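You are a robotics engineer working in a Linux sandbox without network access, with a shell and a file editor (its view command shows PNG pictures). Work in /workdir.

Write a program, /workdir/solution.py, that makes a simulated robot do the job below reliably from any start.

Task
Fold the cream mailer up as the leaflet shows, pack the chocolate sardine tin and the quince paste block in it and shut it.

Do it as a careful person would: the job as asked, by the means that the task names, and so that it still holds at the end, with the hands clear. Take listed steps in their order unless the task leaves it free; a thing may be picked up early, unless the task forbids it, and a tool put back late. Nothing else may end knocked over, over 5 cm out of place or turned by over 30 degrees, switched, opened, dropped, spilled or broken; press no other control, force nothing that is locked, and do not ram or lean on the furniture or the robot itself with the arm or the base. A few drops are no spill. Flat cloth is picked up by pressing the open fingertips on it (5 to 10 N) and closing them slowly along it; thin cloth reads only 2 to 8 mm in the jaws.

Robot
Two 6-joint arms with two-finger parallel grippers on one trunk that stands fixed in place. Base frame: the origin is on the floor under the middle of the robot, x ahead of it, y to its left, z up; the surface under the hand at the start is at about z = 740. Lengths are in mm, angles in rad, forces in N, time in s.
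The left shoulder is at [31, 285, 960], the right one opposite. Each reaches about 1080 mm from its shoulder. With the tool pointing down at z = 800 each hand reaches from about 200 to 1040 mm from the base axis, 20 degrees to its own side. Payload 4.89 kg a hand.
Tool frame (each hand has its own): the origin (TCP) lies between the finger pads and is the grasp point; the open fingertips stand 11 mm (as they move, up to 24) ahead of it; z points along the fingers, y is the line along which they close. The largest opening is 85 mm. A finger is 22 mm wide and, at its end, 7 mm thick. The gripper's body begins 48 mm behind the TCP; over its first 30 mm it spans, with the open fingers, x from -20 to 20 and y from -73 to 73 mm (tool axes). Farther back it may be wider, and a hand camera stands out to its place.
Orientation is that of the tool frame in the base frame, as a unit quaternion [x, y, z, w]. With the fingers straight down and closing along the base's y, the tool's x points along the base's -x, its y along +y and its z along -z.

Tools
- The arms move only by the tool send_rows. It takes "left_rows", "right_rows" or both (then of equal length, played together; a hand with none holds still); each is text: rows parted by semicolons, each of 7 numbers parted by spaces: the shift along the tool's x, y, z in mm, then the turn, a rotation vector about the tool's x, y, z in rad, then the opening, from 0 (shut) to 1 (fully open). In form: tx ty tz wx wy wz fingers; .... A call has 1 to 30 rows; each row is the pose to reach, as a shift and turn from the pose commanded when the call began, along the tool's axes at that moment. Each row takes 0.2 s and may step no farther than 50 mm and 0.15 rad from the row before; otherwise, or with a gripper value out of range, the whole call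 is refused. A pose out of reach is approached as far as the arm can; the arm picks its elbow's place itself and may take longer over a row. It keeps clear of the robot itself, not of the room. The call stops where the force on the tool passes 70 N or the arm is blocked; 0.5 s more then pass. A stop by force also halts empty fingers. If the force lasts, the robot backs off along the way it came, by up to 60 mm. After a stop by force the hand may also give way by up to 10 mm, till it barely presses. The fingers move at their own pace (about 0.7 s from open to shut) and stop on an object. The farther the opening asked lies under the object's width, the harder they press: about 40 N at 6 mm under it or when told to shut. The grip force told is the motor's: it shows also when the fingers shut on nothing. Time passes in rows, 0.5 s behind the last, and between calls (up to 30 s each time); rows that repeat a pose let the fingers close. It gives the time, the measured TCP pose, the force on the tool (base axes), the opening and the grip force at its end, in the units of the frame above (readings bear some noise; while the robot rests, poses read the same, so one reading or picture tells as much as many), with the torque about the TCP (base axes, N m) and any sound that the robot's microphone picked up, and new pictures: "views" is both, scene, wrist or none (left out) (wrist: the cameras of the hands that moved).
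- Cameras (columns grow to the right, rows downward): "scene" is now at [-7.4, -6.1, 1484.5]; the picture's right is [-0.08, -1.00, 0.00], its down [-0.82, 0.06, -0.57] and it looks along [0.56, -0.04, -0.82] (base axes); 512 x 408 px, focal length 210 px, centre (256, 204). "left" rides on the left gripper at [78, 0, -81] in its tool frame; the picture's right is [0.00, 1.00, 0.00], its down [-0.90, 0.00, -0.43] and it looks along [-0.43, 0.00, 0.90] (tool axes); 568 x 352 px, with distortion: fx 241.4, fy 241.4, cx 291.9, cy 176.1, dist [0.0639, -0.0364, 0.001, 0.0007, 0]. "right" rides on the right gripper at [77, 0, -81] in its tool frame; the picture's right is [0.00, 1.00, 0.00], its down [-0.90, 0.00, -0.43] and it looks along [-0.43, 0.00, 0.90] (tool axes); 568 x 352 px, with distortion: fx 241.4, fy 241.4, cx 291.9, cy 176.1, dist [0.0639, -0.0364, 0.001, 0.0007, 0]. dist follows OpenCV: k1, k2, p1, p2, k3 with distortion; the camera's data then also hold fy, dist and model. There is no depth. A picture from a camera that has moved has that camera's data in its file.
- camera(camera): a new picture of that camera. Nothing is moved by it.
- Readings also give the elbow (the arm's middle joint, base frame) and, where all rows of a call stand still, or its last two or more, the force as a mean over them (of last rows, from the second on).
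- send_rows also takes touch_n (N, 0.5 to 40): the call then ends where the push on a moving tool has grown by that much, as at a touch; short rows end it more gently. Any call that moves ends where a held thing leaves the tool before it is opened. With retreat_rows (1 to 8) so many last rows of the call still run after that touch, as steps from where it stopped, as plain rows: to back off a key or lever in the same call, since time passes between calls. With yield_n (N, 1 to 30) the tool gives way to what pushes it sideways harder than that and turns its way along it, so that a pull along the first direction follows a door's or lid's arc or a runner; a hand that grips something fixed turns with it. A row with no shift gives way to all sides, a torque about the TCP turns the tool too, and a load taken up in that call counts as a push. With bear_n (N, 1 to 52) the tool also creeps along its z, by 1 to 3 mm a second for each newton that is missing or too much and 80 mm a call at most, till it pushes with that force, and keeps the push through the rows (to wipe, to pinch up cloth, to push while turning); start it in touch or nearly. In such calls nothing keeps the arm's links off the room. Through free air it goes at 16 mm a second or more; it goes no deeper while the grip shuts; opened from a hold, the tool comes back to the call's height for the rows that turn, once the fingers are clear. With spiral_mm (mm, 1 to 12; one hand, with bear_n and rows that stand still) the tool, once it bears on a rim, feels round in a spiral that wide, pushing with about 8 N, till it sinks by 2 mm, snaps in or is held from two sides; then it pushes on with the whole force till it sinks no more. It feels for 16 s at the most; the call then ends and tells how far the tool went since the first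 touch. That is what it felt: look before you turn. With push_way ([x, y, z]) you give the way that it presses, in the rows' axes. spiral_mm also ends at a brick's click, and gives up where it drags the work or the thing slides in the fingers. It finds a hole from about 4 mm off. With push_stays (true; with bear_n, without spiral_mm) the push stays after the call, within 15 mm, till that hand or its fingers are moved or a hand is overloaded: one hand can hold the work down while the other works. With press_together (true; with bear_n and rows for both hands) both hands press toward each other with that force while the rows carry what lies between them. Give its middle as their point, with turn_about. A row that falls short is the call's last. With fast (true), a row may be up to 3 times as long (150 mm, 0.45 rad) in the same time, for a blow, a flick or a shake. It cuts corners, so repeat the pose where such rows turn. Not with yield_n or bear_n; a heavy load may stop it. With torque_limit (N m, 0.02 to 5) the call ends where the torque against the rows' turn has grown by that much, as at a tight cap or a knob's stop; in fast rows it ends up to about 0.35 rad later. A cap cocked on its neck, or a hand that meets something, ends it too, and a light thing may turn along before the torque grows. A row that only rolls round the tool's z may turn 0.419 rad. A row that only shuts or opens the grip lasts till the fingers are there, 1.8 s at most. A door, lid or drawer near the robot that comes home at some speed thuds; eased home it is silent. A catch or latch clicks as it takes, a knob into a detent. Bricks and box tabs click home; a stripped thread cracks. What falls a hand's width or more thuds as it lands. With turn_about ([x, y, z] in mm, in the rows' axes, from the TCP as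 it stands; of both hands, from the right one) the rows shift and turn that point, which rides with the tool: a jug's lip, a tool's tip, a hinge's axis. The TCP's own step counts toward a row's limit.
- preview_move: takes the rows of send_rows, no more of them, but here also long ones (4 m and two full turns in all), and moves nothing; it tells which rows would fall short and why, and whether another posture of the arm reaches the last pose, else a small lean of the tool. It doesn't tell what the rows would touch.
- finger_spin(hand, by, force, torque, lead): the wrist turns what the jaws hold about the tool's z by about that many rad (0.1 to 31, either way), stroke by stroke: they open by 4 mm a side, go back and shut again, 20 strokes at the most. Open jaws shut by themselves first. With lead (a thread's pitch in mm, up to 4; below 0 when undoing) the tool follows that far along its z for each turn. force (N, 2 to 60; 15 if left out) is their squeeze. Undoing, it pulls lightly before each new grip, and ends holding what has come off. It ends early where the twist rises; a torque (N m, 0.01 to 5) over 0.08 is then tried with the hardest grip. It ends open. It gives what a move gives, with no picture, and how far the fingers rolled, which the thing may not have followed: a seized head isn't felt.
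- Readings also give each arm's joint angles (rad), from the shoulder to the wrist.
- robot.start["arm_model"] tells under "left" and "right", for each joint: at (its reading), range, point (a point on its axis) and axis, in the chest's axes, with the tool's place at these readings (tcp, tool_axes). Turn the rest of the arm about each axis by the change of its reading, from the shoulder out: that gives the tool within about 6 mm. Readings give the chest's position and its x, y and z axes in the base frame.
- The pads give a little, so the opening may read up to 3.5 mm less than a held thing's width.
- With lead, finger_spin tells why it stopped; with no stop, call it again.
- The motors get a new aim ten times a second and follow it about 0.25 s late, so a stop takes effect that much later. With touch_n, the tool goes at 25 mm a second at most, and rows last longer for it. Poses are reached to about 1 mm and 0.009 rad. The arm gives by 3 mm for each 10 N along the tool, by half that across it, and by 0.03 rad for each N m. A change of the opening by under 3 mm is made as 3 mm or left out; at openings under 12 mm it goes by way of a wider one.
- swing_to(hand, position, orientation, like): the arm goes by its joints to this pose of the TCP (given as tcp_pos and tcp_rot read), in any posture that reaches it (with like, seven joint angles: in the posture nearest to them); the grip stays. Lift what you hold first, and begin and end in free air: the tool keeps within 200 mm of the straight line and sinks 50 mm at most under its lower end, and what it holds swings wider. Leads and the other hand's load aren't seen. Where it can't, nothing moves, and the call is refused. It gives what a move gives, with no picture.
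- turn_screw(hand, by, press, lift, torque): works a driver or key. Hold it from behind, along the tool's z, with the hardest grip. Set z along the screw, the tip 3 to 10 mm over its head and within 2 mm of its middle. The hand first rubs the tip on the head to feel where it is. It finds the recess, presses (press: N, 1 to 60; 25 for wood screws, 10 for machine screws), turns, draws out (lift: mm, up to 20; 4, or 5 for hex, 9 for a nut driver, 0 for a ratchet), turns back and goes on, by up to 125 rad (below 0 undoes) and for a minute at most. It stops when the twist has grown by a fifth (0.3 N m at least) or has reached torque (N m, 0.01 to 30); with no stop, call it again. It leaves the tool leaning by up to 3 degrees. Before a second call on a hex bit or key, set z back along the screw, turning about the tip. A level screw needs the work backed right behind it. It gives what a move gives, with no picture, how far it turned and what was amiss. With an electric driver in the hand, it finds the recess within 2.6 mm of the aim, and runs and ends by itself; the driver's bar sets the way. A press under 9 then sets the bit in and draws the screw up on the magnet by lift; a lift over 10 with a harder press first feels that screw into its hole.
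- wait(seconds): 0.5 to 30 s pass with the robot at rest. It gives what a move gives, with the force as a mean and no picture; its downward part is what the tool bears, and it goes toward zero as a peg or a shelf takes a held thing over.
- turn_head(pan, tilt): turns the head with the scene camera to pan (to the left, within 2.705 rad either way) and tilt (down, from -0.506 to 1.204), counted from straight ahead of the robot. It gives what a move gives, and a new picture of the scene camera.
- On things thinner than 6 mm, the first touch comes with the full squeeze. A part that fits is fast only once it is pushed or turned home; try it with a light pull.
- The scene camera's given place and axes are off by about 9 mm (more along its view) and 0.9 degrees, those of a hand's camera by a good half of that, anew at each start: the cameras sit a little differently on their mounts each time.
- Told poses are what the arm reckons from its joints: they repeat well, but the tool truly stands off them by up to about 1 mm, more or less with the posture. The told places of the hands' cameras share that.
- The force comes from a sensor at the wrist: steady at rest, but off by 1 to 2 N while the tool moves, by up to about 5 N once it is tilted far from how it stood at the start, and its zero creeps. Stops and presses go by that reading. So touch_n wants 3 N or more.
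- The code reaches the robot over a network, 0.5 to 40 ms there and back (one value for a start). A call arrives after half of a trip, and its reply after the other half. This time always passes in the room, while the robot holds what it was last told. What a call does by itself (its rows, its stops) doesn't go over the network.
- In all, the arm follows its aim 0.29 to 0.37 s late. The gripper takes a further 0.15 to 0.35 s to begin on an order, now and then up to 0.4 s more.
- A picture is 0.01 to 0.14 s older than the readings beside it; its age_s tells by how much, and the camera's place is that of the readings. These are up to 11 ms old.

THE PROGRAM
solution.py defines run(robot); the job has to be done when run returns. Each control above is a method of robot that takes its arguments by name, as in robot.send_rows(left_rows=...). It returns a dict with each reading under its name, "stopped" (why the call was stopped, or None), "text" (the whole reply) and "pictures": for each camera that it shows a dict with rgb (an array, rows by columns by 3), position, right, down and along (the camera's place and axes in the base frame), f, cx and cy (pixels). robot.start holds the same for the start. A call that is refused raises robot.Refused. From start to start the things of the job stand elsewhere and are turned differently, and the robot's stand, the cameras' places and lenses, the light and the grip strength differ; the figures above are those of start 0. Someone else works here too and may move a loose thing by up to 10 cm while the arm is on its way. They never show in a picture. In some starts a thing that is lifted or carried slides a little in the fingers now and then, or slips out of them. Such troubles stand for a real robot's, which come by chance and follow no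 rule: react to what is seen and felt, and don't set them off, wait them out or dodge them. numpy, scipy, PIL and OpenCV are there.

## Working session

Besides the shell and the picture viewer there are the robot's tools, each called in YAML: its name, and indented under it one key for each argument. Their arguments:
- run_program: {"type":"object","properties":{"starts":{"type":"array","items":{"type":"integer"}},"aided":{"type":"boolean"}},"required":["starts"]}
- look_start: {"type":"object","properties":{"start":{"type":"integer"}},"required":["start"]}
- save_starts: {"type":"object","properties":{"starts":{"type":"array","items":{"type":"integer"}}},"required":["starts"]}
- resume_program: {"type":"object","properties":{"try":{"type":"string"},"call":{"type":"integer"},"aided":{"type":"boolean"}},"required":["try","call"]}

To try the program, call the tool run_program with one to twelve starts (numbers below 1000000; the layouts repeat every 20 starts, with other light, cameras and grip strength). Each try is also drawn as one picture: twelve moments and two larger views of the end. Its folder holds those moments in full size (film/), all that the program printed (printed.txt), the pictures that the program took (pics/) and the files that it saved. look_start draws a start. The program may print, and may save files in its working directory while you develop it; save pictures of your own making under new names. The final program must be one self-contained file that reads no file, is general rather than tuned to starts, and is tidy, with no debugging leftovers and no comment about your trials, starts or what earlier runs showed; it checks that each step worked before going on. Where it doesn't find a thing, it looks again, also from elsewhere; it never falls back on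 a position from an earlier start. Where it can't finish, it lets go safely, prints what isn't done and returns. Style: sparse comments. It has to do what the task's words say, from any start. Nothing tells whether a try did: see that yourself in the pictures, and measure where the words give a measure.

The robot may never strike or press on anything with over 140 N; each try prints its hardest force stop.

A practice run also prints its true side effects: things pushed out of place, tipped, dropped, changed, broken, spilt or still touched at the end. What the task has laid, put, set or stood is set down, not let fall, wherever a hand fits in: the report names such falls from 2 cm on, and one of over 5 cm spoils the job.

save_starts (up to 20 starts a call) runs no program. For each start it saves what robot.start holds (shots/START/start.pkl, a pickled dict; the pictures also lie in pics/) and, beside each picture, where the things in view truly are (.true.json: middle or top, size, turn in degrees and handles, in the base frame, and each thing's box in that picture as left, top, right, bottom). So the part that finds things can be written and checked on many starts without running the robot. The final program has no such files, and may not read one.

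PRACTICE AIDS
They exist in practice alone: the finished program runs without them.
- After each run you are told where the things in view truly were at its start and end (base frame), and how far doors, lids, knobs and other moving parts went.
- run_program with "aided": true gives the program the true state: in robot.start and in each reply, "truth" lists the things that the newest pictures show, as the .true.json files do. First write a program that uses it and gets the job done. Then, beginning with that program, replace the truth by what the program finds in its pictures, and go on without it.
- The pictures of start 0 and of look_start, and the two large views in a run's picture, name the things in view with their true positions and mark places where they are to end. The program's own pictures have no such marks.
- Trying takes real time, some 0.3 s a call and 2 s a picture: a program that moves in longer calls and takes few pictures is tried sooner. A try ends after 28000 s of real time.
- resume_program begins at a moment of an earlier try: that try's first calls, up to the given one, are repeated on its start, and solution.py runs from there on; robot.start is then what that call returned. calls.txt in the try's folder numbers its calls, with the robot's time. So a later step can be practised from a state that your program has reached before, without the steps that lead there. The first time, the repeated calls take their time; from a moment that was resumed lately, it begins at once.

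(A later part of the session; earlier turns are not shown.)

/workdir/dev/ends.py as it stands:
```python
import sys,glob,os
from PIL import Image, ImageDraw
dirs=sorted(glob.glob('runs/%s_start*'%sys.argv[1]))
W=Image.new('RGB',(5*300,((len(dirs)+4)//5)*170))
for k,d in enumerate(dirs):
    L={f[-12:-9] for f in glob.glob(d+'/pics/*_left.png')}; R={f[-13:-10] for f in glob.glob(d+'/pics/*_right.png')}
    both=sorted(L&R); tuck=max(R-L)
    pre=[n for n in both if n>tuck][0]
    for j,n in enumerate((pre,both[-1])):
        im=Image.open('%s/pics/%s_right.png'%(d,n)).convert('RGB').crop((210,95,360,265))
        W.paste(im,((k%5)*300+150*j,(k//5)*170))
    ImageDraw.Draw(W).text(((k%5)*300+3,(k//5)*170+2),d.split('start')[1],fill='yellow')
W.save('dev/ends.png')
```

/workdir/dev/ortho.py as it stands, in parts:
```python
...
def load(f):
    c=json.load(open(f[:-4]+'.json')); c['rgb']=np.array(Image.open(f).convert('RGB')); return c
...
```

run_program:
  starts: [3002,3005,3006,3010,3012,3013,3015,3017,3018,3019]

```text
start 3002: the program ran to its end; ended at 639 s after 256 calls; force stops 0; side effects: none; picture: runs/080_start3002/film.png
truly, at the start (base frame, mm): cream mailer middle [450.0, 80.0, 741.0], turned -64.0 degrees; chocolate sardine tin middle [536.0, -350.0, 758.0], turned -93.0 degrees; cream mailer inside top [453.0, 82.0, 743.0], turned -64.0 degrees; quince paste block middle [442.0, -352.0, 758.0], turned -86.0 degrees; order board middle [489.0, -351.0, 744.0], turned -89.0 degrees; cream mailer back wall middle [534.0, 122.0, 741.0], turned to -0.0 degrees (shut 90.0, open 0.0); cream mailer right back ear middle [584.0, 16.0, 741.0], turned to 0.0 degrees (shut 90.0, open 0.0); cream mailer lid middle [616.0,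 162.0, 741.0], turned to -0.0 degrees (shut 90.0, open 0.0); cream mailer right lid wing middle [664.0, 65.0, 741.0], turned to 0.0 degrees (shut 90.0, open 0.0); cream mailer right outer wall middle [506.0, -35.0, 741.0], turned to -0.0 degrees (shut 90.0, open 0.0); cream mailer right wall top middle [523.0, -69.0, 741.0], turned to 0.0 degrees (shut 90.0, open 0.0); cream mailer left back ear middle [481.0, 225.0, 741.0], turned to 0.0 degrees (shut 90.0, open 0.0); cream mailer left lid wing middle [569.0, 259.0, 741.0], turned to 0.0 degrees (shut 90.0, open 0.0); cream mailer tuck flap middle [695.0, 201.0, 741.0], turned to -0.0 degrees (shut 90.0, open 0.0); cream mailer right inner wall middle [539.0, -102.0, 741.0], turned to 0.0 degrees (shut 90.0, open 0.0); cream mailer front wall middle [366.0, 39.0, 741.0], turned to 0.0 degrees (shut 90.0, open 0.0)
truly, at the end (base frame, mm): cream mailer right wall top middle [390.0, -3.0, 810.0], turned to 92.9 degrees (shut 90.0, open 0.0); cream mailer left wall top middle [382.0, 177.0, 810.0], turned to 93.6 degrees (shut 90.0, open 0.0); cream mailer right lid wing middle [390.0, 7.0, 783.0], turned to 93.4 degrees (shut 90.0, open 0.0); cream mailer left lid wing middle [384.0, 167.0, 783.0], turned to 93.6 degrees (shut 90.0, open 0.0); cream mailer right outer wall middle [390.0, -7.0, 776.0], turned to 89.6 degrees (shut 90.0, open 0.0); cream mailer right inner wall middle [390.0, 1.0, 776.0], turned to 86.5 degrees (shut 90.0, open 0.0); cream mailer left outer wall middle [382.0, 180.0, 776.0], turned to 89.6 degrees (shut 90.0, open 0.0); cream mailer lid middle [386.0, 87.0, 808.0], turned to 91.2 degrees (shut 90.0, open 0.0); cream mailer left inner wall middle [382.0, 173.0, 776.0], turned to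 85.8 degrees (shut 90.0, open 0.0); cream mailer front wall middle [327.0, 84.0, 776.0], turned to 89.3 degrees (shut 90.0, open 0.0); cream mailer tuck flap middle [330.0, 85.0, 775.0], turned to 88.4 degrees (shut 90.0, open 0.0); cream mailer back wall middle [444.0, 89.0, 776.0], turned to 91.1 degrees (shut 90.0, open 0.0); order board middle [489.0, -351.0, 744.0], turned -89.0 degrees
truly, parts that move: cream mailer back wall turns from 90 (shut) to 0 (open) degrees: -0 at the start, -0 to 159.2 on the way, 91.1 at the end; cream mailer right back ear turns from 90 (shut) to 0 (open) degrees: 0 at the start, -71.5 to 157.6 on the way, 89.5 at the end; cream mailer lid turns from 90 (shut) to 0 (open) degrees: -0 at the start, -69 to 91.2 on the way, 91.2 at the end; cream mailer right lid wing turns from 90 (shut) to 0 (open) degrees: 0 at the start, 0 to 160.4 on the way, 93.4 at the end; cream mailer right outer wall turns from 90 (shut) to 0 (open) degrees: -0 at the start, -0 to 90.4 on the way, 89.6 at the end; cream mailer right wall top turns from 90 (shut) to 0 (open) degrees: 0 at the start, 0 to 99.3 on the way, 92.9 at the end; cream mailer left back ear turns from 90 (shut) to 0 (open) degrees: 0 at the start, -71.5 to 152.2 on the way, 89.5 at the end; cream mailer left lid wing turns from 90 (shut) to 0 (open) degrees: 0 at the start, 0 to 160.7 on the way, 93.6 at the end

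start 3005: the program ran to its end; ended at 617 s after 265 calls; force stops 0; side effects: none; picture: runs/080_start3005/film.png
truly, at the start (base frame, mm): cream mailer middle [371.0, 122.0, 741.0], turned -75.0 degrees; chocolate sardine tin middle [461.0, -312.0, 758.0], turned 158.0 degrees; cream mailer inside top [375.0, 123.0, 743.0], turned -75.0 degrees; quince paste block middle [490.0, -223.0, 758.0], turned 165.0 degrees; order board middle [476.0, -267.0, 744.0], turned 162.0 degrees; cream mailer tuck flap middle [636.0, 192.0, 741.0], turned to -0.0 degrees (shut 90.0, open 0.0); leaflet middle [811.0, 147.0, 873.0], turned -88.0 degrees; cream mailer left lid wing middle [523.0, 274.0, 741.0], turned to 0.0 degrees (shut 90.0, open 0.0); cream mailer lid middle [551.0, 170.0, 741.0], turned to -0.0 degrees (shut 90.0, open 0.0); cream mailer left back ear middle [431.0, 258.0, 741.0], turned to 0.0 degrees (shut 90.0, open 0.0); cream mailer back wall middle [462.0, 146.0, 741.0], turned to -0.0 degrees (shut 90.0, open 0.0); cream mailer right lid wing middle [578.0, 66.0, 741.0], turned to 0.0 degrees (shut 90.0, open 0.0); cream mailer right inner wall middle [424.0, -74.0, 741.0], turned to 0.0 degrees (shut 90.0, open 0.0); cream mailer right wall top middle [414.0, -38.0, 741.0], turned to 0.0 degrees (shut 90.0, open 0.0); cream mailer right back ear middle [490.0, 33.0, 741.0], turned to 0.0 degrees (shut 90.0, open 0.0); cream mailer left outer wall middle [338.0, 246.0, 741.0], turned to -0.0 degrees (shut 90.0, open 0.0)
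truly, at the end (base frame, mm): cream mailer right wall top middle [344.0, 38.0, 810.0], turned to 92.7 degrees (shut 90.0, open 0.0); cream mailer left wall top middle [337.0, 218.0, 810.0], turned to 93.6 degrees (shut 90.0, open 0.0); cream mailer right lid wing middle [345.0, 48.0, 783.0], turned to 93.5 degrees (shut 90.0, open 0.0); cream mailer left lid wing middle [338.0, 209.0, 783.0], turned to 92.5 degrees (shut 90.0, open 0.0); cream mailer right outer wall middle [344.0, 34.0, 776.0], turned to 89.6 degrees (shut 90.0, open 0.0); cream mailer left outer wall middle [337.0, 221.0, 776.0], turned to 89.6 degrees (shut 90.0, open 0.0); cream mailer right inner wall middle [344.0, 42.0, 776.0], turned to 86.7 degrees (shut 90.0, open 0.0); cream mailer left inner wall middle [337.0, 214.0, 776.0], turned to 85.8 degrees (shut 90.0, open 0.0); cream mailer lid middle [341.0, 128.0, 808.0], turned to 91.2 degrees (shut 90.0, open 0.0); cream mailer front wall middle [281.0, 125.0, 776.0], turned to 89.3 degrees (shut 90.0, open 0.0); cream mailer tuck flap middle [284.0, 125.0, 775.0], turned to 88.4 degrees (shut 90.0, open 0.0); cream mailer back wall middle [399.0, 130.0, 776.0], turned to 91.1 degrees (shut 90.0, open 0.0); order board middle [476.0, -267.0, 744.0], turned 162.0 degrees
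truly, parts that move: cream mailer tuck flap turns from 90 (shut) to 0 (open) degrees: -0 at the start, -0.6 to 115.6 on the way, 88.4 at the end; cream mailer left lid wing turns from 90 (shut) to 0 (open) degrees: 0 at the start, 0 to 159.2 on the way, 92.5 at the end; cream mailer lid turns from 90 (shut) to 0 (open) degrees: -0 at the start, -70.6 to 91.2 on the way, 91.2 at the end; cream mailer left back ear turns from 90 (shut) to 0 (open) degrees: 0 at the start, -72.9 to 151.6 on the way, 89.5 at the end; cream mailer back wall turns from 90 (shut) to 0 (open) degrees: -0 at the start, -0 to 159.6 on the way, 91.1 at the end; cream mailer right lid wing turns from 90 (shut) to 0 (open) degrees: 0 at the start, 0 to 160.7 on the way, 93.5 at the end; cream mailer right inner wall turns from 90 (shut) to 0 (open) degrees: 0 at the start, 0 to 112 on the way, 86.7 at the end; cream mailer right wall top turns from 90 (shut) to 0 (open) degrees: 0 at the start, 0 to 99.6 on the way, 92.7 at the end

start 3006: the program ran to its end; ended at 599 s after 251 calls; force stops 0; side effects: none; picture: runs/080_start3006/film.png
truly, at the start (base frame, mm): cream mailer middle [435.0, 224.0, 741.0], turned -100.0 degrees; chocolate sardine tin middle [487.0, -194.0, 758.0], turned 34.0 degrees; cream mailer inside top [439.0, 223.0, 743.0], turned -100.0 degrees; quince paste block middle [545.0, -268.0, 758.0], turned 41.0 degrees; cream mailer left lid wing middle [637.0, 297.0, 741.0], turned to 0.0 degrees (shut 90.0, open 0.0); cream mailer left back ear middle [547.0, 322.0, 741.0], turned to 0.0 degrees (shut 90.0, open 0.0); cream mailer left inner wall middle [471.0, 423.0, 741.0], turned to 0.0 degrees (shut 90.0, open 0.0); cream mailer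 left wall top middle [465.0, 387.0, 741.0], turned to 0.0 degrees (shut 90.0, open 0.0); cream mailer left outer wall middle [458.0, 350.0, 741.0], turned to -0.0 degrees (shut 90.0, open 0.0); order board middle [516.0, -231.0, 744.0], turned 38.0 degrees; cream mailer lid middle [618.0, 191.0, 741.0], turned to -0.0 degrees (shut 90.0, open 0.0); cream mailer back wall middle [527.0, 207.0, 741.0], turned to -0.0 degrees (shut 90.0, open 0.0); cream mailer tuck flap middle [705.0, 175.0, 741.0], turned to -0.0 degrees (shut 90.0, open 0.0); leaflet middle [867.0, 178.0, 873.0], turned -90.0 degrees; cream mailer left front ear middle [365.0, 354.0, 741.0], turned to -0.0 degrees (shut 90.0, open 0.0); cream mailer right lid wing middle [599.0, 85.0, 741.0], turned to 0.0 degrees (shut 90.0, open 0.0)
truly, at the end (base frame, mm): cream mailer left wall top middle [390.0, 312.0, 810.0], turned to 93.8 degrees (shut 90.0, open 0.0); cream mailer right wall top middle [386.0, 131.0, 810.0], turned to 93.5 degrees (shut 90.0, open 0.0); cream mailer left lid wing middle [391.0, 302.0, 783.0], turned to 93.0 degrees (shut 90.0, open 0.0); cream mailer right lid wing middle [387.0, 141.0, 782.0], turned to 92.9 degrees (shut 90.0, open 0.0); cream mailer left outer wall middle [390.0, 315.0, 776.0], turned to 89.6 degrees (shut 90.0, open 0.0); cream mailer right outer wall middle [386.0, 128.0, 776.0], turned to 89.6 degrees (shut 90.0, open 0.0); cream mailer left inner wall middle [390.0, 308.0, 776.0], turned to 85.6 degrees (shut 90.0, open 0.0); cream mailer lid middle [388.0, 221.0, 808.0], turned to 91.2 degrees (shut 90.0, open 0.0); cream mailer right inner wall middle [386.0, 135.0, 776.0], turned to 85.9 degrees (shut 90.0, open 0.0); cream mailer front wall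 middle [328.0, 223.0, 776.0], turned to 89.3 degrees (shut 90.0, open 0.0); cream mailer tuck flap middle [331.0, 222.0, 775.0], turned to 88.4 degrees (shut 90.0, open 0.0); cream mailer back wall middle [446.0, 220.0, 776.0], turned to 91.1 degrees (shut 90.0, open 0.0)
truly, parts that move: cream mailer left lid wing turns from 90 (shut) to 0 (open) degrees: 0 at the start, 0 to 159.8 on the way, 93 at the end; cream mailer left back ear turns from 90 (shut) to 0 (open) degrees: 0 at the start, -73.7 to 150.8 on the way, 89.5 at the end; cream mailer left inner wall turns from 90 (shut) to 0 (open) degrees: 0 at the start, 0 to 110.3 on the way, 85.6 at the end; cream mailer left wall top turns from 90 (shut) to 0 (open) degrees: 0 at the start, 0 to 99.3 on the way, 93.8 at the end; cream mailer left outer wall turns from 90 (shut) to 0 (open) degrees: -0 at the start, -0 to 90.4 on the way, 89.6 at the end; cream mailer lid turns from 90 (shut) to 0 (open) degrees: -0 at the start, -69.7 to 91.2 on the way, 91.2 at the end; cream mailer back wall turns from 90 (shut) to 0 (open) degrees: -0 at the start, -0 to 159.9 on the way, 91.1 at the end; cream mailer tuck flap turns from 90 (shut) to 0 (open) degrees: -0 at the start, -0.6 to 113.6 on the way, 88.4 at the end

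start 3010: the program ran to its end; ended at 620 s after 250 calls; force stops 0; side effects: none; picture: runs/080_start3010/film.png
truly, at the start (base frame, mm): cream mailer middle [426.0, 219.0, 741.0], turned -70.0 degrees; chocolate sardine tin middle [570.0, -73.0, 758.0], turned 35.0 degrees; cream mailer inside top [430.0, 220.0, 743.0], turned -70.0 degrees; quince paste block middle [630.0, -145.0, 758.0], turned 42.0 degrees; order board middle [600.0, -109.0, 744.0], turned 39.0 degrees; cream mailer left lid wing middle [565.0, 383.0, 741.0], turned to 0.0 degrees (shut 90.0, open 0.0); cream mailer right inner wall middle [494.0, 28.0, 741.0], turned to 0.0 degrees (shut 90.0, open 0.0); cream mailer tuck flap middle [684.0, 311.0, 741.0], turned to -0.0 degrees (shut 90.0, open 0.0); cream mailer left back ear middle [474.0, 360.0, 741.0], turned to 0.0 degrees (shut 90.0, open 0.0); cream mailer lid middle [601.0, 281.0, 741.0], turned to -0.0 degrees (shut 90.0, open 0.0); cream mailer right wall top middle [482.0, 63.0, 741.0], turned to 0.0 degrees (shut 90.0, open 0.0); leaflet middle [865.0, 282.0, 873.0], turned -90.0 degrees; cream mailer back wall middle [515.0, 250.0, 741.0], turned to -0.0 degrees (shut 90.0, open 0.0); cream mailer right outer wall middle [469.0, 98.0, 741.0], turned to -0.0 degrees (shut 90.0, open 0.0); cream mailer left wall top middle [371.0, 375.0, 741.0], turned to 0.0 degrees (shut 90.0, open 0.0); cream mailer left outer wall middle [384.0, 340.0, 741.0], turned to -0.0 degrees (shut 90.0, open 0.0)
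truly, at the end (base frame, mm): cream mailer right wall top middle [386.0, 134.0, 810.0], turned to 93.3 degrees (shut 90.0, open 0.0); cream mailer left wall top middle [366.0, 314.0, 810.0], turned to 94.2 degrees (shut 90.0, open 0.0); cream mailer right lid wing middle [386.0, 144.0, 782.0], turned to 92.7 degrees (shut 90.0, open 0.0); cream mailer left lid wing middle [368.0, 304.0, 783.0], turned to 93.8 degrees (shut 90.0, open 0.0); cream mailer right outer wall middle [386.0, 131.0, 776.0], turned to 89.6 degrees (shut 90.0, open 0.0); cream mailer left outer wall middle [365.0, 317.0, 776.0], turned to 89.6 degrees (shut 90.0, open 0.0); cream mailer right inner wall middle [385.0, 138.0, 776.0], turned to 86.1 degrees (shut 90.0, open 0.0); cream mailer lid middle [376.0, 224.0, 808.0], turned to 91.4 degrees (shut 90.0, open 0.0); cream mailer left inner wall middle [366.0, 310.0, 776.0], turned to 85.2 degrees (shut 90.0, open 0.0); cream mailer front wall middle [317.0, 217.0, 776.0], turned to 89.5 degrees (shut 90.0, open 0.0); cream mailer tuck flap middle [320.0, 218.0, 775.0], turned to 88.2 degrees (shut 90.0, open 0.0); cream mailer back wall middle [434.0, 230.0, 776.0], turned to 90.9 degrees (shut 90.0, open 0.0); order board middle [600.0, -109.0, 744.0], turned 39.0 degrees
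truly, parts that move: cream mailer left lid wing turns from 90 (shut) to 0 (open) degrees: 0 at the start, 0 to 161.2 on the way, 93.8 at the end; cream mailer right inner wall turns from 90 (shut) to 0 (open) degrees: 0 at the start, 0 to 108.2 on the way, 86.1 at the end; cream mailer tuck flap turns from 90 (shut) to 0 (open) degrees: -0 at the start, -0.7 to 113.3 on the way, 88.2 at the end; cream mailer left back ear turns from 90 (shut) to 0 (open) degrees: 0 at the start, -72.6 to 153.4 on the way, 89.5 at the end; cream mailer lid turns from 90 (shut) to 0 (open) degrees: -0 at the start, -69.3 to 91.4 on the way, 91.4 at the end; cream mailer right wall top turns from 90 (shut) to 0 (open) degrees: 0 at the start, 0 to 99.4 on the way, 93.3 at the end; cream mailer back wall turns from 90 (shut) to 0 (open) degrees: -0 at the start, -0 to 159.5 on the way, 90.9 at the end; cream mailer right outer wall turns from 90 (shut) to 0 (open) degrees: -0 at the start, -0 to 90.4 on the way, 89.6 at the end

start 3012: the program ran to its end; ended at 636 s after 260 calls; force stops 0; side effects: none; picture: runs/080_start3012/film.png
truly, at the start (base frame, mm): cream mailer middle [451.0, 231.0, 741.0], turned -126.0 degrees; chocolate sardine tin middle [509.0, -100.0, 758.0], turned -54.0 degrees; cream mailer inside top [455.0, 229.0, 743.0], turned -126.0 degrees; quince paste block middle [437.0, -161.0, 758.0], turned -47.0 degrees; order board middle [473.0, -131.0, 744.0], turned -50.0 degrees; cream mailer right lid wing middle [537.0, 34.0, 741.0], turned to 0.0 degrees (shut 90.0, open 0.0); cream mailer left inner wall middle [572.0, 395.0, 741.0], turned to 0.0 degrees (shut 90.0, open 0.0); cream mailer left wall top middle [550.0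, 365.0, 741.0], turned to 0.0 degrees (shut 90.0, open 0.0); cream mailer right back ear middle [456.0, 83.0, 741.0], turned to 0.0 degrees (shut 90.0, open 0.0); cream mailer tuck flap middle [671.0, 69.0, 741.0], turned to -0.0 degrees (shut 90.0, open 0.0); cream mailer left outer wall middle [528.0, 334.0, 741.0], turned to -0.0 degrees (shut 90.0, open 0.0); cream mailer left back ear middle [595.0, 270.0, 741.0], turned to 0.0 degrees (shut 90.0, open 0.0); cream mailer lid middle [601.0, 121.0, 741.0], turned to -0.0 degrees (shut 90.0, open 0.0); cream mailer left front ear middle [447.0, 380.0, 741.0], turned to -0.0 degrees (shut 90.0, open 0.0); leaflet middle [858.0, 236.0, 873.0], turned -91.0 degrees; cream mailer right inner wall middle [331.0, 68.0, 741.0], turned to 0.0 degrees (shut 90.0, open 0.0)
truly, at the end (base frame, mm): cream mailer right wall top middle [379.0, 153.0, 810.0], turned to 91.7 degrees (shut 90.0, open 0.0); cream mailer left wall top middle [385.0, 333.0, 810.0], turned to 93.7 degrees (shut 90.0, open 0.0); cream mailer right lid wing middle [380.0, 162.0, 782.0], turned to 92.8 degrees (shut 90.0, open 0.0); cream mailer left lid wing middle [386.0, 323.0, 783.0], turned to 93.1 degrees (shut 90.0, open 0.0); cream mailer right outer wall middle [379.0, 149.0, 776.0], turned to 89.6 degrees (shut 90.0, open 0.0); cream mailer left outer wall middle [385.0, 336.0, 776.0], turned to 89.6 degrees (shut 90.0, open 0.0); cream mailer right inner wall middle [379.0, 157.0, 776.0], turned to 87.7 degrees (shut 90.0, open 0.0); cream mailer lid middle [382.0, 243.0, 808.0], turned to 91.2 degrees (shut 90.0, open 0.0); cream mailer left inner wall middle [385.0, 329.0, 776.0], turned to 85.7 degrees (shut 90.0, open 0.0); cream mailer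 front wall middle [322.0, 245.0, 776.0], turned to 89.3 degrees (shut 90.0, open 0.0); cream mailer tuck flap middle [325.0, 245.0, 775.0], turned to 88.4 degrees (shut 90.0, open 0.0); cream mailer back wall middle [440.0, 241.0, 776.0], turned to 91.1 degrees (shut 90.0, open 0.0); order board middle [473.0, -131.0, 744.0], turned -50.0 degrees
truly, parts that move: cream mailer right lid wing turns from 90 (shut) to 0 (open) degrees: 0 at the start, 0 to 159.4 on the way, 92.8 at the end; cream mailer left inner wall turns from 90 (shut) to 0 (open) degrees: 0 at the start, 0 to 111 on the way, 85.7 at the end; cream mailer left wall top turns from 90 (shut) to 0 (open) degrees: 0 at the start, 0 to 99.1 on the way, 93.7 at the end; cream mailer right back ear turns from 90 (shut) to 0 (open) degrees: 0 at the start, -73.4 to 156.3 on the way, 89.5 at the end; cream mailer tuck flap turns from 90 (shut) to 0 (open) degrees: -0 at the start, -0.3 to 113.8 on the way, 88.4 at the end; cream mailer left outer wall turns from 90 (shut) to 0 (open) degrees: -0 at the start, -0 to 90.4 on the way, 89.6 at the end; cream mailer left back ear turns from 90 (shut) to 0 (open) degrees: 0 at the start, -73.4 to 154 on the way, 89.5 at the end; cream mailer lid turns from 90 (shut) to 0 (open) degrees: -0 at the start, -70.2 to 91.2 on the way, 91.2 at the end

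start 3013: the program ran to its end; ended at 590 s after 244 calls; force stops 0; side effects: none; picture: runs/080_start3013/film.png
truly, at the start (base frame, mm): cream mailer middle [391.0, 104.0, 741.0], turned -90.0 degrees; chocolate sardine tin middle [390.0, -251.0, 758.0], turned -11.0 degrees; cream mailer inside top [395.0, 104.0, 743.0], turned -90.0 degrees; quince paste block middle [380.0, -344.0, 758.0], turned -4.0 degrees; leaflet middle [811.0, 83.0, 873.0], turned -91.0 degrees; cream mailer lid middle [576.0, 104.0, 741.0], turned to -0.0 degrees (shut 90.0, open 0.0); cream mailer tuck flap middle [665.0, 103.0, 741.0], turned to -0.0 degrees (shut 90.0, open 0.0); order board middle [385.0, -297.0, 744.0], turned -7.0 degrees; cream mailer left lid wing middle [577.0, 211.0, 741.0], turned to 0.0 degrees (shut 90.0, open 0.0); cream mailer back wall middle [485.0, 104.0, 741.0], turned to -0.0 degrees (shut 90.0, open 0.0); cream mailer right lid wing middle [576.0, -4.0, 741.0], turned to 0.0 degrees (shut 90.0, open 0.0); cream mailer left back ear middle [484.0, 220.0, 741.0], turned to 0.0 degrees (shut 90.0, open 0.0); cream mailer right back ear middle [483.0, -12.0, 741.0], turned to 0.0 degrees (shut 90.0, open 0.0); cream mailer left outer wall middle [391.0, 232.0, 741.0], turned to -0.0 degrees (shut 90.0, open 0.0); cream mailer left wall top middle [392.0, 270.0, 741.0], turned to 0.0 degrees (shut 90.0, open 0.0); cream mailer right outer wall middle [390.0, -24.0, 741.0], turned to -0.0 degrees (shut 90.0, open 0.0)
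truly, at the end (base frame, mm): cream mailer right wall top middle [341.0, 11.0, 810.0], turned to 93.9 degrees (shut 90.0, open 0.0); cream mailer left wall top middle [337.0, 192.0, 810.0], turned to 93.7 degrees (shut 90.0, open 0.0); cream mailer right lid wing middle [342.0, 20.0, 782.0], turned to 92.5 degrees (shut 90.0, open 0.0); cream mailer left lid wing middle [339.0, 182.0, 783.0], turned to 93.8 degrees (shut 90.0, open 0.0); cream mailer right outer wall middle [341.0, 8.0, 776.0], turned to 89.6 degrees (shut 90.0, open 0.0); cream mailer left outer wall middle [337.0, 195.0, 776.0], turned to 89.6 degrees (shut 90.0, open 0.0); cream mailer right inner wall middle [341.0, 15.0, 776.0], turned to 85.5 degrees (shut 90.0, open 0.0); cream mailer lid middle [339.0, 101.0, 808.0], turned to 91.2 degrees (shut 90.0, open 0.0); cream mailer left inner wall middle [337.0, 188.0, 776.0], turned to 85.7 degrees (shut 90.0, open 0.0); cream mailer front wall middle [280.0, 100.0, 776.0], turned to 89.3 degrees (shut 90.0, open 0.0); cream mailer tuck flap middle [283.0, 100.0, 775.0], turned to 88.4 degrees (shut 90.0, open 0.0); cream mailer back wall middle [397.0, 102.0, 776.0], turned to 91.1 degrees (shut 90.0, open 0.0); order board middle [385.0, -297.0, 744.0], turned -7.0 degrees
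truly, parts that move: cream mailer lid turns from 90 (shut) to 0 (open) degrees: -0 at the start, -69.5 to 91.2 on the way, 91.2 at the end; cream mailer tuck flap turns from 90 (shut) to 0 (open) degrees: -0 at the start, -0.3 to 113.7 on the way, 88.4 at the end; cream mailer left lid wing turns from 90 (shut) to 0 (open) degrees: 0 at the start, 0 to 161.3 on the way, 93.8 at the end; cream mailer back wall turns from 90 (shut) to 0 (open) degrees: -0 at the start, -0 to 159.7 on the way, 91.1 at the end; cream mailer right lid wing turns from 90 (shut) to 0 (open) degrees: 0 at the start, 0 to 159.4 on the way, 92.5 at the end; cream mailer left back ear turns from 90 (shut) to 0 (open) degrees: 0 at the start, -73.2 to 152.8 on the way, 89.5 at the end; cream mailer right back ear turns from 90 (shut) to 0 (open) degrees: 0 at the start, -73.2 to 155.4 on the way, 89.5 at the end; cream mailer left outer wall turns from 90 (shut) to 0 (open) degrees: -0 at the start, -0 to 90.4 on the way, 89.6 at the end

start 3015: the program ran to its end; ended at 618 s after 258 calls; force stops 0; side effects: none; picture: runs/080_start3015/film.png
truly, at the start (base frame, mm): cream mailer middle [502.0, 290.0, 741.0], turned -102.0 degrees; chocolate sardine tin middle [590.0, -180.0, 758.0], turned 130.0 degrees; cream mailer inside top [506.0, 290.0, 743.0], turned -102.0 degrees; quince paste block middle [658.0, -115.0, 758.0], turned 137.0 degrees; cream mailer left outer wall middle [530.0, 415.0, 741.0], turned to -0.0 degrees (shut 90.0, open 0.0); cream mailer left back ear middle [617.0, 384.0, 741.0], turned to 0.0 degrees (shut 90.0, open 0.0); cream mailer left wall top middle [538.0, 452.0, 741.0], turned to 0.0 degrees (shut 90.0, open 0.0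); cream mailer left inner wall middle [546.0, 489.0, 741.0], turned to 0.0 degrees (shut 90.0, open 0.0); cream mailer back wall middle [594.0, 270.0, 741.0], turned to -0.0 degrees (shut 90.0, open 0.0); order board middle [624.0, -147.0, 744.0], turned 134.0 degrees; cream mailer left front ear middle [437.0, 424.0, 741.0], turned to -0.0 degrees (shut 90.0, open 0.0); cream mailer left lid wing middle [707.0, 356.0, 741.0], turned to 0.0 degrees (shut 90.0, open 0.0); cream mailer front wall middle [411.0, 310.0, 741.0], turned to 0.0 degrees (shut 90.0, open 0.0); cream mailer lid middle [683.0, 251.0, 741.0], turned to -0.0 degrees (shut 90.0, open 0.0); cream mailer right back ear middle [567.0, 157.0, 741.0], turned to 0.0 degrees (shut 90.0, open 0.0); cream mailer right outer wall middle [475.0, 165.0, 741.0], turned to -0.0 degrees (shut 90.0, open 0.0)
truly, at the end (base frame, mm): cream mailer right wall top middle [440.0, 201.0, 810.0], turned to 90.8 degrees (shut 90.0, open 0.0); cream mailer left wall top middle [441.0, 381.0, 810.0], turned to 93.8 degrees (shut 90.0, open 0.0); cream mailer left lid wing middle [442.0, 372.0, 783.0], turned to 92.3 degrees (shut 90.0, open 0.0); cream mailer right lid wing middle [441.0, 210.0, 782.0], turned to 93.0 degrees (shut 90.0, open 0.0); cream mailer right outer wall middle [440.0, 197.0, 776.0], turned to 89.6 degrees (shut 90.0, open 0.0); cream mailer left outer wall middle [441.0, 384.0, 776.0], turned to 89.6 degrees (shut 90.0, open 0.0); cream mailer right inner wall middle [440.0, 205.0, 776.0], turned to 88.6 degrees (shut 90.0, open 0.0); cream mailer left inner wall middle [441.0, 377.0, 776.0], turned to 85.5 degrees (shut 90.0, open 0.0); cream mailer lid middle [441.0, 291.0, 808.0], turned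 to 91.5 degrees (shut 90.0, open 0.0); cream mailer front wall middle [381.0, 291.0, 776.0], turned to 89.5 degrees (shut 90.0, open 0.0); cream mailer tuck flap middle [384.0, 291.0, 775.0], turned to 88.1 degrees (shut 90.0, open 0.0); cream mailer back wall middle [499.0, 291.0, 776.0], turned to 90.8 degrees (shut 90.0, open 0.0)
truly, parts that move: cream mailer left outer wall turns from 90 (shut) to 0 (open) degrees: -0 at the start, -0 to 90.4 on the way, 89.6 at the end; cream mailer left back ear turns from 90 (shut) to 0 (open) degrees: 0 at the start, -73.8 to 154.6 on the way, 89.5 at the end; cream mailer left wall top turns from 90 (shut) to 0 (open) degrees: 0 at the start, 0 to 99.3 on the way, 93.8 at the end; cream mailer left inner wall turns from 90 (shut) to 0 (open) degrees: 0 at the start, 0 to 105.8 on the way, 85.5 at the end; cream mailer back wall turns from 90 (shut) to 0 (open) degrees: -0 at the start, -0 to 159.9 on the way, 90.8 at the end; cream mailer left front ear turns from 90 (shut) to 0 (open) degrees: -0 at the start, -7.3 to 160.5 on the way, 89.5 at the end; cream mailer left lid wing turns from 90 (shut) to 0 (open) degrees: 0 at the start, 0 to 158.7 on the way, 92.3 at the end; cream mailer front wall turns from 90 (shut) to 0 (open) degrees: 0 at the start, 0 to 138.5 on the way, 89.5 at the end

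start 3017: the program ran to its end; ended at 644 s after 263 calls; force stops 0; side effects: none; picture: runs/080_start3017/film.png
truly, at the start (base frame, mm): cream mailer middle [451.0, 115.0, 741.0], turned -85.0 degrees; chocolate sardine tin middle [483.0, -215.0, 758.0], turned -43.0 degrees; cream mailer inside top [455.0, 115.0, 743.0], turned -85.0 degrees; quince paste block middle [424.0, -288.0, 758.0], turned -36.0 degrees; cream mailer back wall middle [544.0, 124.0, 741.0], turned to -0.0 degrees (shut 90.0, open 0.0); order board middle [453.0, -251.0, 744.0], turned -39.0 degrees; cream mailer left back ear middle [532.0, 240.0, 741.0], turned to 0.0 degrees (shut 90.0, open 0.0); cream mailer lid middle [635.0, 132.0, 741.0], turned to -0.0 degrees (shut 90.0, open 0.0); cream mailer left lid wing middle [625.0, 240.0, 741.0], turned to 0.0 degrees (shut 90.0, open 0.0); cream mailer left outer wall middle [439.0, 243.0, 741.0], turned to -0.0 degrees (shut 90.0, open 0.0); cream mailer right back ear middle [553.0, 8.0, 741.0], turned to 0.0 degrees (shut 90.0, open 0.0); cream mailer left wall top middle [435.0, 280.0, 741.0], turned to 0.0 degrees (shut 90.0, open 0.0); cream mailer right lid wing middle [646.0, 25.0, 741.0], turned to 0.0 degrees (shut 90.0, open 0.0); cream mailer right outer wall middle [463.0, -12.0, 741.0], turned to -0.0 degrees (shut 90.0, open 0.0); cream mailer tuck flap middle [723.0, 141.0, 741.0], turned to -0.0 degrees (shut 90.0, open 0.0); cream mailer front wall middle [358.0, 106.0, 741.0], turned to 0.0 degrees (shut 90.0, open 0.0)
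truly, at the end (base frame, mm): cream mailer left wall top middle [388.0, 241.0, 810.0], turned to 93.7 degrees (shut 90.0, open 0.0); cream mailer right wall top middle [390.0, 60.0, 810.0], turned to 93.6 degrees (shut 90.0, open 0.0); cream mailer left lid wing middle [389.0, 231.0, 783.0], turned to 93.2 degrees (shut 90.0, open 0.0); cream mailer right lid wing middle [391.0, 70.0, 782.0], turned to 92.8 degrees (shut 90.0, open 0.0); cream mailer left outer wall middle [388.0, 244.0, 776.0], turned to 89.6 degrees (shut 90.0, open 0.0); cream mailer right outer wall middle [390.0, 57.0, 776.0], turned to 89.6 degrees (shut 90.0, open 0.0); cream mailer left inner wall middle [388.0, 237.0, 776.0], turned to 85.7 degrees (shut 90.0, open 0.0); cream mailer right inner wall middle [390.0, 64.0, 776.0], turned to 85.8 degrees (shut 90.0, open 0.0); cream mailer lid middle [389.0, 150.0, 808.0], turned to 91.2 degrees (shut 90.0, open 0.0); cream mailer front wall middle [329.0, 150.0, 776.0], turned to 89.3 degrees (shut 90.0, open 0.0); cream mailer tuck flap middle [332.0, 150.0, 775.0], turned to 88.4 degrees (shut 90.0, open 0.0); cream mailer back wall middle [447.0, 151.0, 776.0], turned to 91.1 degrees (shut 90.0, open 0.0); order board middle [453.0, -251.0, 744.0], turned -39.0 degrees
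truly, parts that move: cream mailer back wall turns from 90 (shut) to 0 (open) degrees: -0 at the start, -0 to 159.7 on the way, 91.1 at the end; cream mailer left back ear turns from 90 (shut) to 0 (open) degrees: 0 at the start, -73.2 to 154.1 on the way, 89.5 at the end; cream mailer lid turns from 90 (shut) to 0 (open) degrees: -0 at the start, -69.9 to 91.2 on the way, 91.2 at the end; cream mailer left lid wing turns from 90 (shut) to 0 (open) degrees: 0 at the start, 0 to 160 on the way, 93.2 at the end; cream mailer left outer wall turns from 90 (shut) to 0 (open) degrees: -0 at the start, -0 to 90.4 on the way, 89.6 at the end; cream mailer right back ear turns from 90 (shut) to 0 (open) degrees: 0 at the start, -73.2 to 156.9 on the way, 89.5 at the end; cream mailer left wall top turns from 90 (shut) to 0 (open) degrees: 0 at the start, 0 to 99.3 on the way, 93.7 at the end; cream mailer right lid wing turns from 90 (shut) to 0 (open) degrees: 0 at the start, 0 to 159.6 on the way, 92.8 at the end

start 3018: the program ran to its end; ended at 613 s after 258 calls; force stops 0; side effects: none; picture: runs/080_start3018/film.png
truly, at the start (base frame, mm): cream mailer middle [386.0, 123.0, 741.0], turned -115.0 degrees; chocolate sardine tin middle [487.0, -319.0, 758.0], turned -155.0 degrees; cream mailer inside top [389.0, 121.0, 743.0], turned -115.0 degrees; quince paste block middle [441.0, -237.0, 758.0], turned -148.0 degrees; leaflet middle [811.0, 121.0, 873.0], turned -88.0 degrees; cream mailer left lid wing middle [600.0, 142.0, 741.0], turned to 0.0 degrees (shut 90.0, open 0.0); order board middle [464.0, -278.0, 744.0], turned -151.0 degrees; cream mailer left back ear middle [519.0, 189.0, 741.0], turned to 0.0 degrees (shut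 90.0, open 0.0); cream mailer lid middle [554.0, 44.0, 741.0], turned to -0.0 degrees (shut 90.0, open 0.0); cream mailer tuck flap middle [633.0, 7.0, 741.0], turned to -0.0 degrees (shut 90.0, open 0.0); cream mailer back wall middle [470.0, 83.0, 741.0], turned to -0.0 degrees (shut 90.0, open 0.0); cream mailer left outer wall middle [440.0, 239.0, 741.0], turned to -0.0 degrees (shut 90.0, open 0.0); cream mailer left wall top middle [456.0, 273.0, 741.0], turned to 0.0 degrees (shut 90.0, open 0.0); cream mailer left inner wall middle [472.0, 307.0, 741.0], turned to 0.0 degrees (shut 90.0, open 0.0); cream mailer right lid wing middle [508.0, -53.0, 741.0], turned to 0.0 degrees (shut 90.0, open 0.0); cream mailer right back ear middle [420.0, -21.0, 741.0], turned to 0.0 degrees (shut 90.0, open 0.0)
truly, at the end (base frame, mm): cream mailer left wall top middle [335.0, 216.0, 810.0], turned to 93.7 degrees (shut 90.0, open 0.0); cream mailer right wall top middle [332.0, 35.0, 810.0], turned to 93.1 degrees (shut 90.0, open 0.0); cream mailer left lid wing middle [336.0, 206.0, 783.0], turned to 93.4 degrees (shut 90.0, open 0.0); cream mailer right lid wing middle [333.0, 44.0, 782.0], turned to 91.9 degrees (shut 90.0, open 0.0); cream mailer left outer wall middle [335.0, 219.0, 776.0], turned to 89.6 degrees (shut 90.0, open 0.0); cream mailer right outer wall middle [332.0, 32.0, 776.0], turned to 89.6 degrees (shut 90.0, open 0.0); cream mailer left inner wall middle [335.0, 212.0, 776.0], turned to 85.7 degrees (shut 90.0, open 0.0); cream mailer lid middle [334.0, 125.0, 808.0], turned to 91.2 degrees (shut 90.0, open 0.0); cream mailer right inner wall middle [332.0, 39.0, 776.0], turned to 86.3 degrees (shut 90.0, open 0.0); cream mailer front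 wall middle [274.0, 126.0, 776.0], turned to 89.3 degrees (shut 90.0, open 0.0); cream mailer tuck flap middle [277.0, 126.0, 775.0], turned to 88.4 degrees (shut 90.0, open 0.0); cream mailer back wall middle [392.0, 124.0, 776.0], turned to 91.1 degrees (shut 90.0, open 0.0); order board middle [464.0, -278.0, 744.0], turned -151.0 degrees
truly, parts that move: cream mailer left lid wing turns from 90 (shut) to 0 (open) degrees: 0 at the start, 0 to 160.5 on the way, 93.4 at the end; cream mailer left back ear turns from 90 (shut) to 0 (open) degrees: 0 at the start, -73.7 to 153.3 on the way, 89.5 at the end; cream mailer lid turns from 90 (shut) to 0 (open) degrees: -0 at the start, -69.9 to 91.2 on the way, 91.2 at the end; cream mailer tuck flap turns from 90 (shut) to 0 (open) degrees: -0 at the start, -0.5 to 114.1 on the way, 88.4 at the end; cream mailer back wall turns from 90 (shut) to 0 (open) degrees: -0 at the start, -0 to 159.9 on the way, 91.1 at the end; cream mailer left outer wall turns from 90 (shut) to 0 (open) degrees: -0 at the start, -0 to 90.4 on the way, 89.6 at the end; cream mailer left wall top turns from 90 (shut) to 0 (open) degrees: 0 at the start, 0 to 99.2 on the way, 93.7 at the end; cream mailer left inner wall turns from 90 (shut) to 0 (open) degrees: 0 at the start, 0 to 104.2 on the way, 85.7 at the end

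start 3019: the program ran to its end; ended at 613 s after 252 calls; force stops 0; side effects: none; picture: runs/080_start3019/film.png
truly, at the start (base frame, mm): cream mailer middle [516.0, 211.0, 741.0], turned -96.0 degrees; chocolate sardine tin middle [562.0, -238.0, 758.0], turned 108.0 degrees; cream mailer inside top [520.0, 210.0, 743.0], turned -96.0 degrees; quince paste block middle [649.0, -203.0, 758.0], turned 115.0 degrees; order board middle [605.0, -221.0, 744.0], turned 112.0 degrees; cream mailer back wall middle [609.0, 201.0, 741.0], turned to -0.0 degrees (shut 90.0, open 0.0); cream mailer front wall middle [424.0, 220.0, 741.0], turned to 0.0 degrees (shut 90.0, open 0.0); cream mailer right outer wall middle [503.0, 83.0, 741.0], turned to -0.0 degrees (shut 90.0, open 0.0); cream mailer left outer wall middle [529.0, 338.0, 741.0], turned to -0.0 degrees (shut 90.0, open 0.0); cream mailer right back ear middle [596.0, 86.0, 741.0], turned to 0.0 degrees (shut 90.0, open 0.0); cream mailer left back ear middle [620.0, 317.0, 741.0], turned to 0.0 degrees (shut 90.0, open 0.0); cream mailer right front ear middle [413.0, 104.0, 741.0], turned to -0.0 degrees (shut 90.0, open 0.0); cream mailer left front ear middle [436.0, 336.0, 741.0], turned to -0.0 degrees (shut 90.0, open 0.0); cream mailer right wall top middle [500.0, 46.0, 741.0], turned to 0.0 degrees (shut 90.0, open 0.0); cream mailer left wall top middle [533.0, 376.0, 741.0], turned to 0.0 degrees (shut 90.0, open 0.0); cream mailer lid middle [701.0, 192.0, 741.0], turned to -0.0 degrees (shut 90.0, open 0.0)
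truly, at the end (base frame, mm): cream mailer right wall top middle [463.0, 119.0, 810.0], turned to 93.6 degrees (shut 90.0, open 0.0); cream mailer left wall top middle [454.0, 299.0, 810.0], turned to 94.1 degrees (shut 90.0, open 0.0); cream mailer right lid wing middle [464.0, 128.0, 782.0], turned to 92.7 degrees (shut 90.0, open 0.0); cream mailer left lid wing middle [456.0, 290.0, 783.0], turned to 92.4 degrees (shut 90.0, open 0.0); cream mailer right outer wall middle [463.0, 115.0, 776.0], turned to 89.6 degrees (shut 90.0, open 0.0); cream mailer left outer wall middle [454.0, 302.0, 776.0], turned to 89.6 degrees (shut 90.0, open 0.0); cream mailer right inner wall middle [463.0, 123.0, 776.0], turned to 85.8 degrees (shut 90.0, open 0.0); cream mailer left inner wall middle [455.0, 295.0, 776.0], turned to 85.3 degrees (shut 90.0, open 0.0); cream mailer lid middle [459.0, 209.0, 808.0], turned to 91.2 degrees (shut 90.0, open 0.0); cream mailer front wall middle [399.0, 206.0, 776.0], turned to 89.3 degrees (shut 90.0, open 0.0); cream mailer tuck flap middle [402.0, 206.0, 775.0], turned to 88.4 degrees (shut 90.0, open 0.0); cream mailer back wall middle [517.0, 212.0, 776.0], turned to 91.1 degrees (shut 90.0, open 0.0); order board middle [605.0, -221.0, 744.0], turned 112.0 degrees
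truly, parts that move: cream mailer back wall turns from 90 (shut) to 0 (open) degrees: -0 at the start, -0 to 159.5 on the way, 91.1 at the end; cream mailer front wall turns from 90 (shut) to 0 (open) degrees: 0 at the start, 0 to 138.7 on the way, 89.3 at the end; cream mailer right outer wall turns from 90 (shut) to 0 (open) degrees: -0 at the start, -0 to 90.4 on the way, 89.6 at the end; cream mailer left outer wall turns from 90 (shut) to 0 (open) degrees: -0 at the start, -0 to 90.4 on the way, 89.6 at the end; cream mailer right back ear turns from 90 (shut) to 0 (open) degrees: 0 at the start, -72.7 to 156.7 on the way, 89.5 at the end; cream mailer left back ear turns from 90 (shut) to 0 (open) degrees: 0 at the start, -72.7 to 152.8 on the way, 89.5 at the end; cream mailer right front ear turns from 90 (shut) to 0 (open) degrees: -0 at the start, -7.7 to 152.9 on the way, 89.5 at the end; cream mailer left front ear turns from 90 (shut) to 0 (open) degrees: -0 at the start, -7.7 to 157.4 on the way, 89.5 at the end
```

```bash
cd /workdir; python3 dev/ends.py 080; cat runs/080*/printed.txt | wc -c; for d in runs/080*; do echo -n "$(ls $d/pics/*_left.png | wc -l)/$(ls $d/pics/*_right.png | wc -l) "; done; echo; md5sum solution.py runs/080_start3002/solution.py
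```

```text
0
31/38 31/38 31/38 31/38 31/38 31/38 31/38 33/40 31/38 31/38 
430c5d0e73c128a561253179193f4977  solution.py
430c5d0e73c128a561253179193f4977  runs/080_start3002/solution.py
```

View /workdir/dev/ends.png

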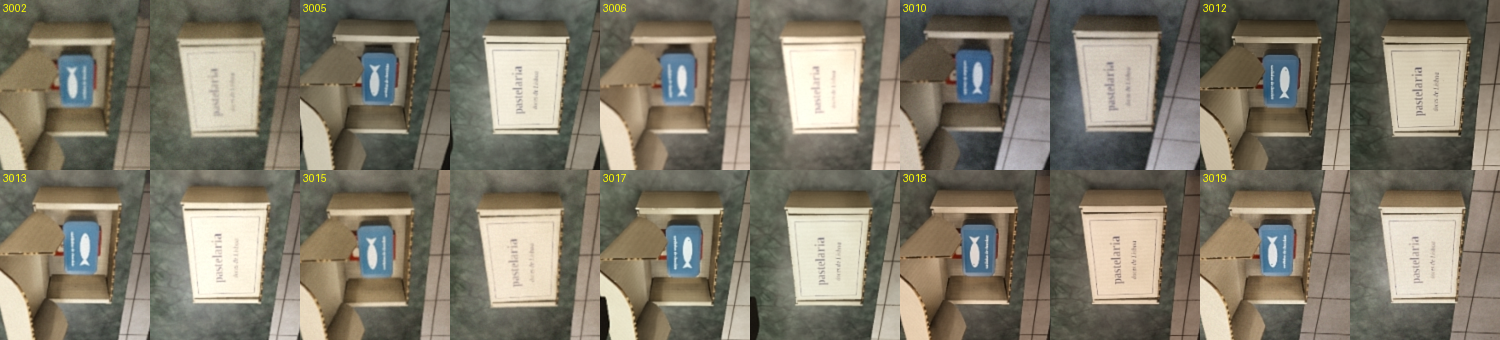

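```bash
cd /workdir && for s in 3017 3018; do ls runs/080_start$s/pics/*_left.png | sed -E 's/.*\/([0-9]+)_left.png/\1/' | tr '\n' ' '; echo; done; python3 - <<'E'
import json,glob,numpy as np
for f in sorted(glob.glob('/workdir/runs/080_start3017/pics/*_left.json'))[3:12]:
    l,r=(np.array(json.load(open(f.replace('left',h)))['position']) for h in ('left','right'))
    if l[2]>1100: print(f[-13:-10],((l+r)/2).round(1)[:2],round(np.degrees(np.arctan2(*(r-l)[:2]*[1,-1])),1),end=' | ')
E
```

```text
000 001 002 004 005 014 016 024 026 049 051 087 089 108 110 129 130 142 143 155 156 189 191 221 236 250 251 262 263 274 289 290 309 
000 001 002 004 005 016 017 039 041 079 081 100 102 121 123 135 136 148 149 181 183 214 228 242 243 254 255 266 281 282 304 
004 [448.8 127.7] -0.0 | 014 [381.3 164.8] -0.8 | 024 [381.2 151.3] -0.6 | 049 [381.7 150. ] -0.5 | 087 [383.2 150. ] -0.3 | 
```

```bash
cd /workdir && head -26 runs/080_start3017/calls.txt | awk '{printf "%s:%.1f ",$1,$2-p; p=$2}'; echo; python3 - <<'E'
import json
for n in ('005','016','026'):
    print(n,[json.load(open('/workdir/runs/080_start3017/pics/%s_%s.json'%(n,h)))['position'] for h in ('left','right')])
E
grep -nE "#" solution.py | grep -v -- "-----" | cut -c1-140; grep -cE "pickle|truth|DEV" solution.py
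```

```text
1:4.0 2:3.5 3:3.4 4:6.3 5:2.1 6:1.7 7:1.5 8:1.7 9:1.7 10:1.5 11:3.4 12:5.2 13:2.1 14:1.7 15:1.5 16:1.7 17:1.5 18:3.5 19:4.1 20:3.2 21:2.7 22:1.9 23:1.0 24:0.9 25:0.9 26:0.9 
005 [[430.9, 301.1, 905.0], [468.2, -42.7, 905.2]]
016 [[393.1, 328.2, 905.5], [419.5, -16.6, 905.7]]
026 [[374.8, 223.6, 966.1], [151.6, 74.0, 942.7]]
151:                # A stop also slackens the other hand's hold.
156:                # Card sliding out from between the fingers is part of the folding.
266:        # Shaded card grows warmer along one line of hue.
345:        # Edges that fall on the same line of the picture share its weight.
771:        # Close to the robot's body the wrist has less room to lean.
864:# The ear's angle, then the hand's lean in x, its lean outward, its camera's turn inward and the height of its tip.
977:        # Pushed slowly and from close by, the first of the two creases takes all of the bend.
1012:        # The front wall is held a little short of upright, so that the rolled top passes inside it.
1031:# Where an item goes: x and the height of its foot, the camera's bearing, and the least x that leaves the tuck room.
0
```

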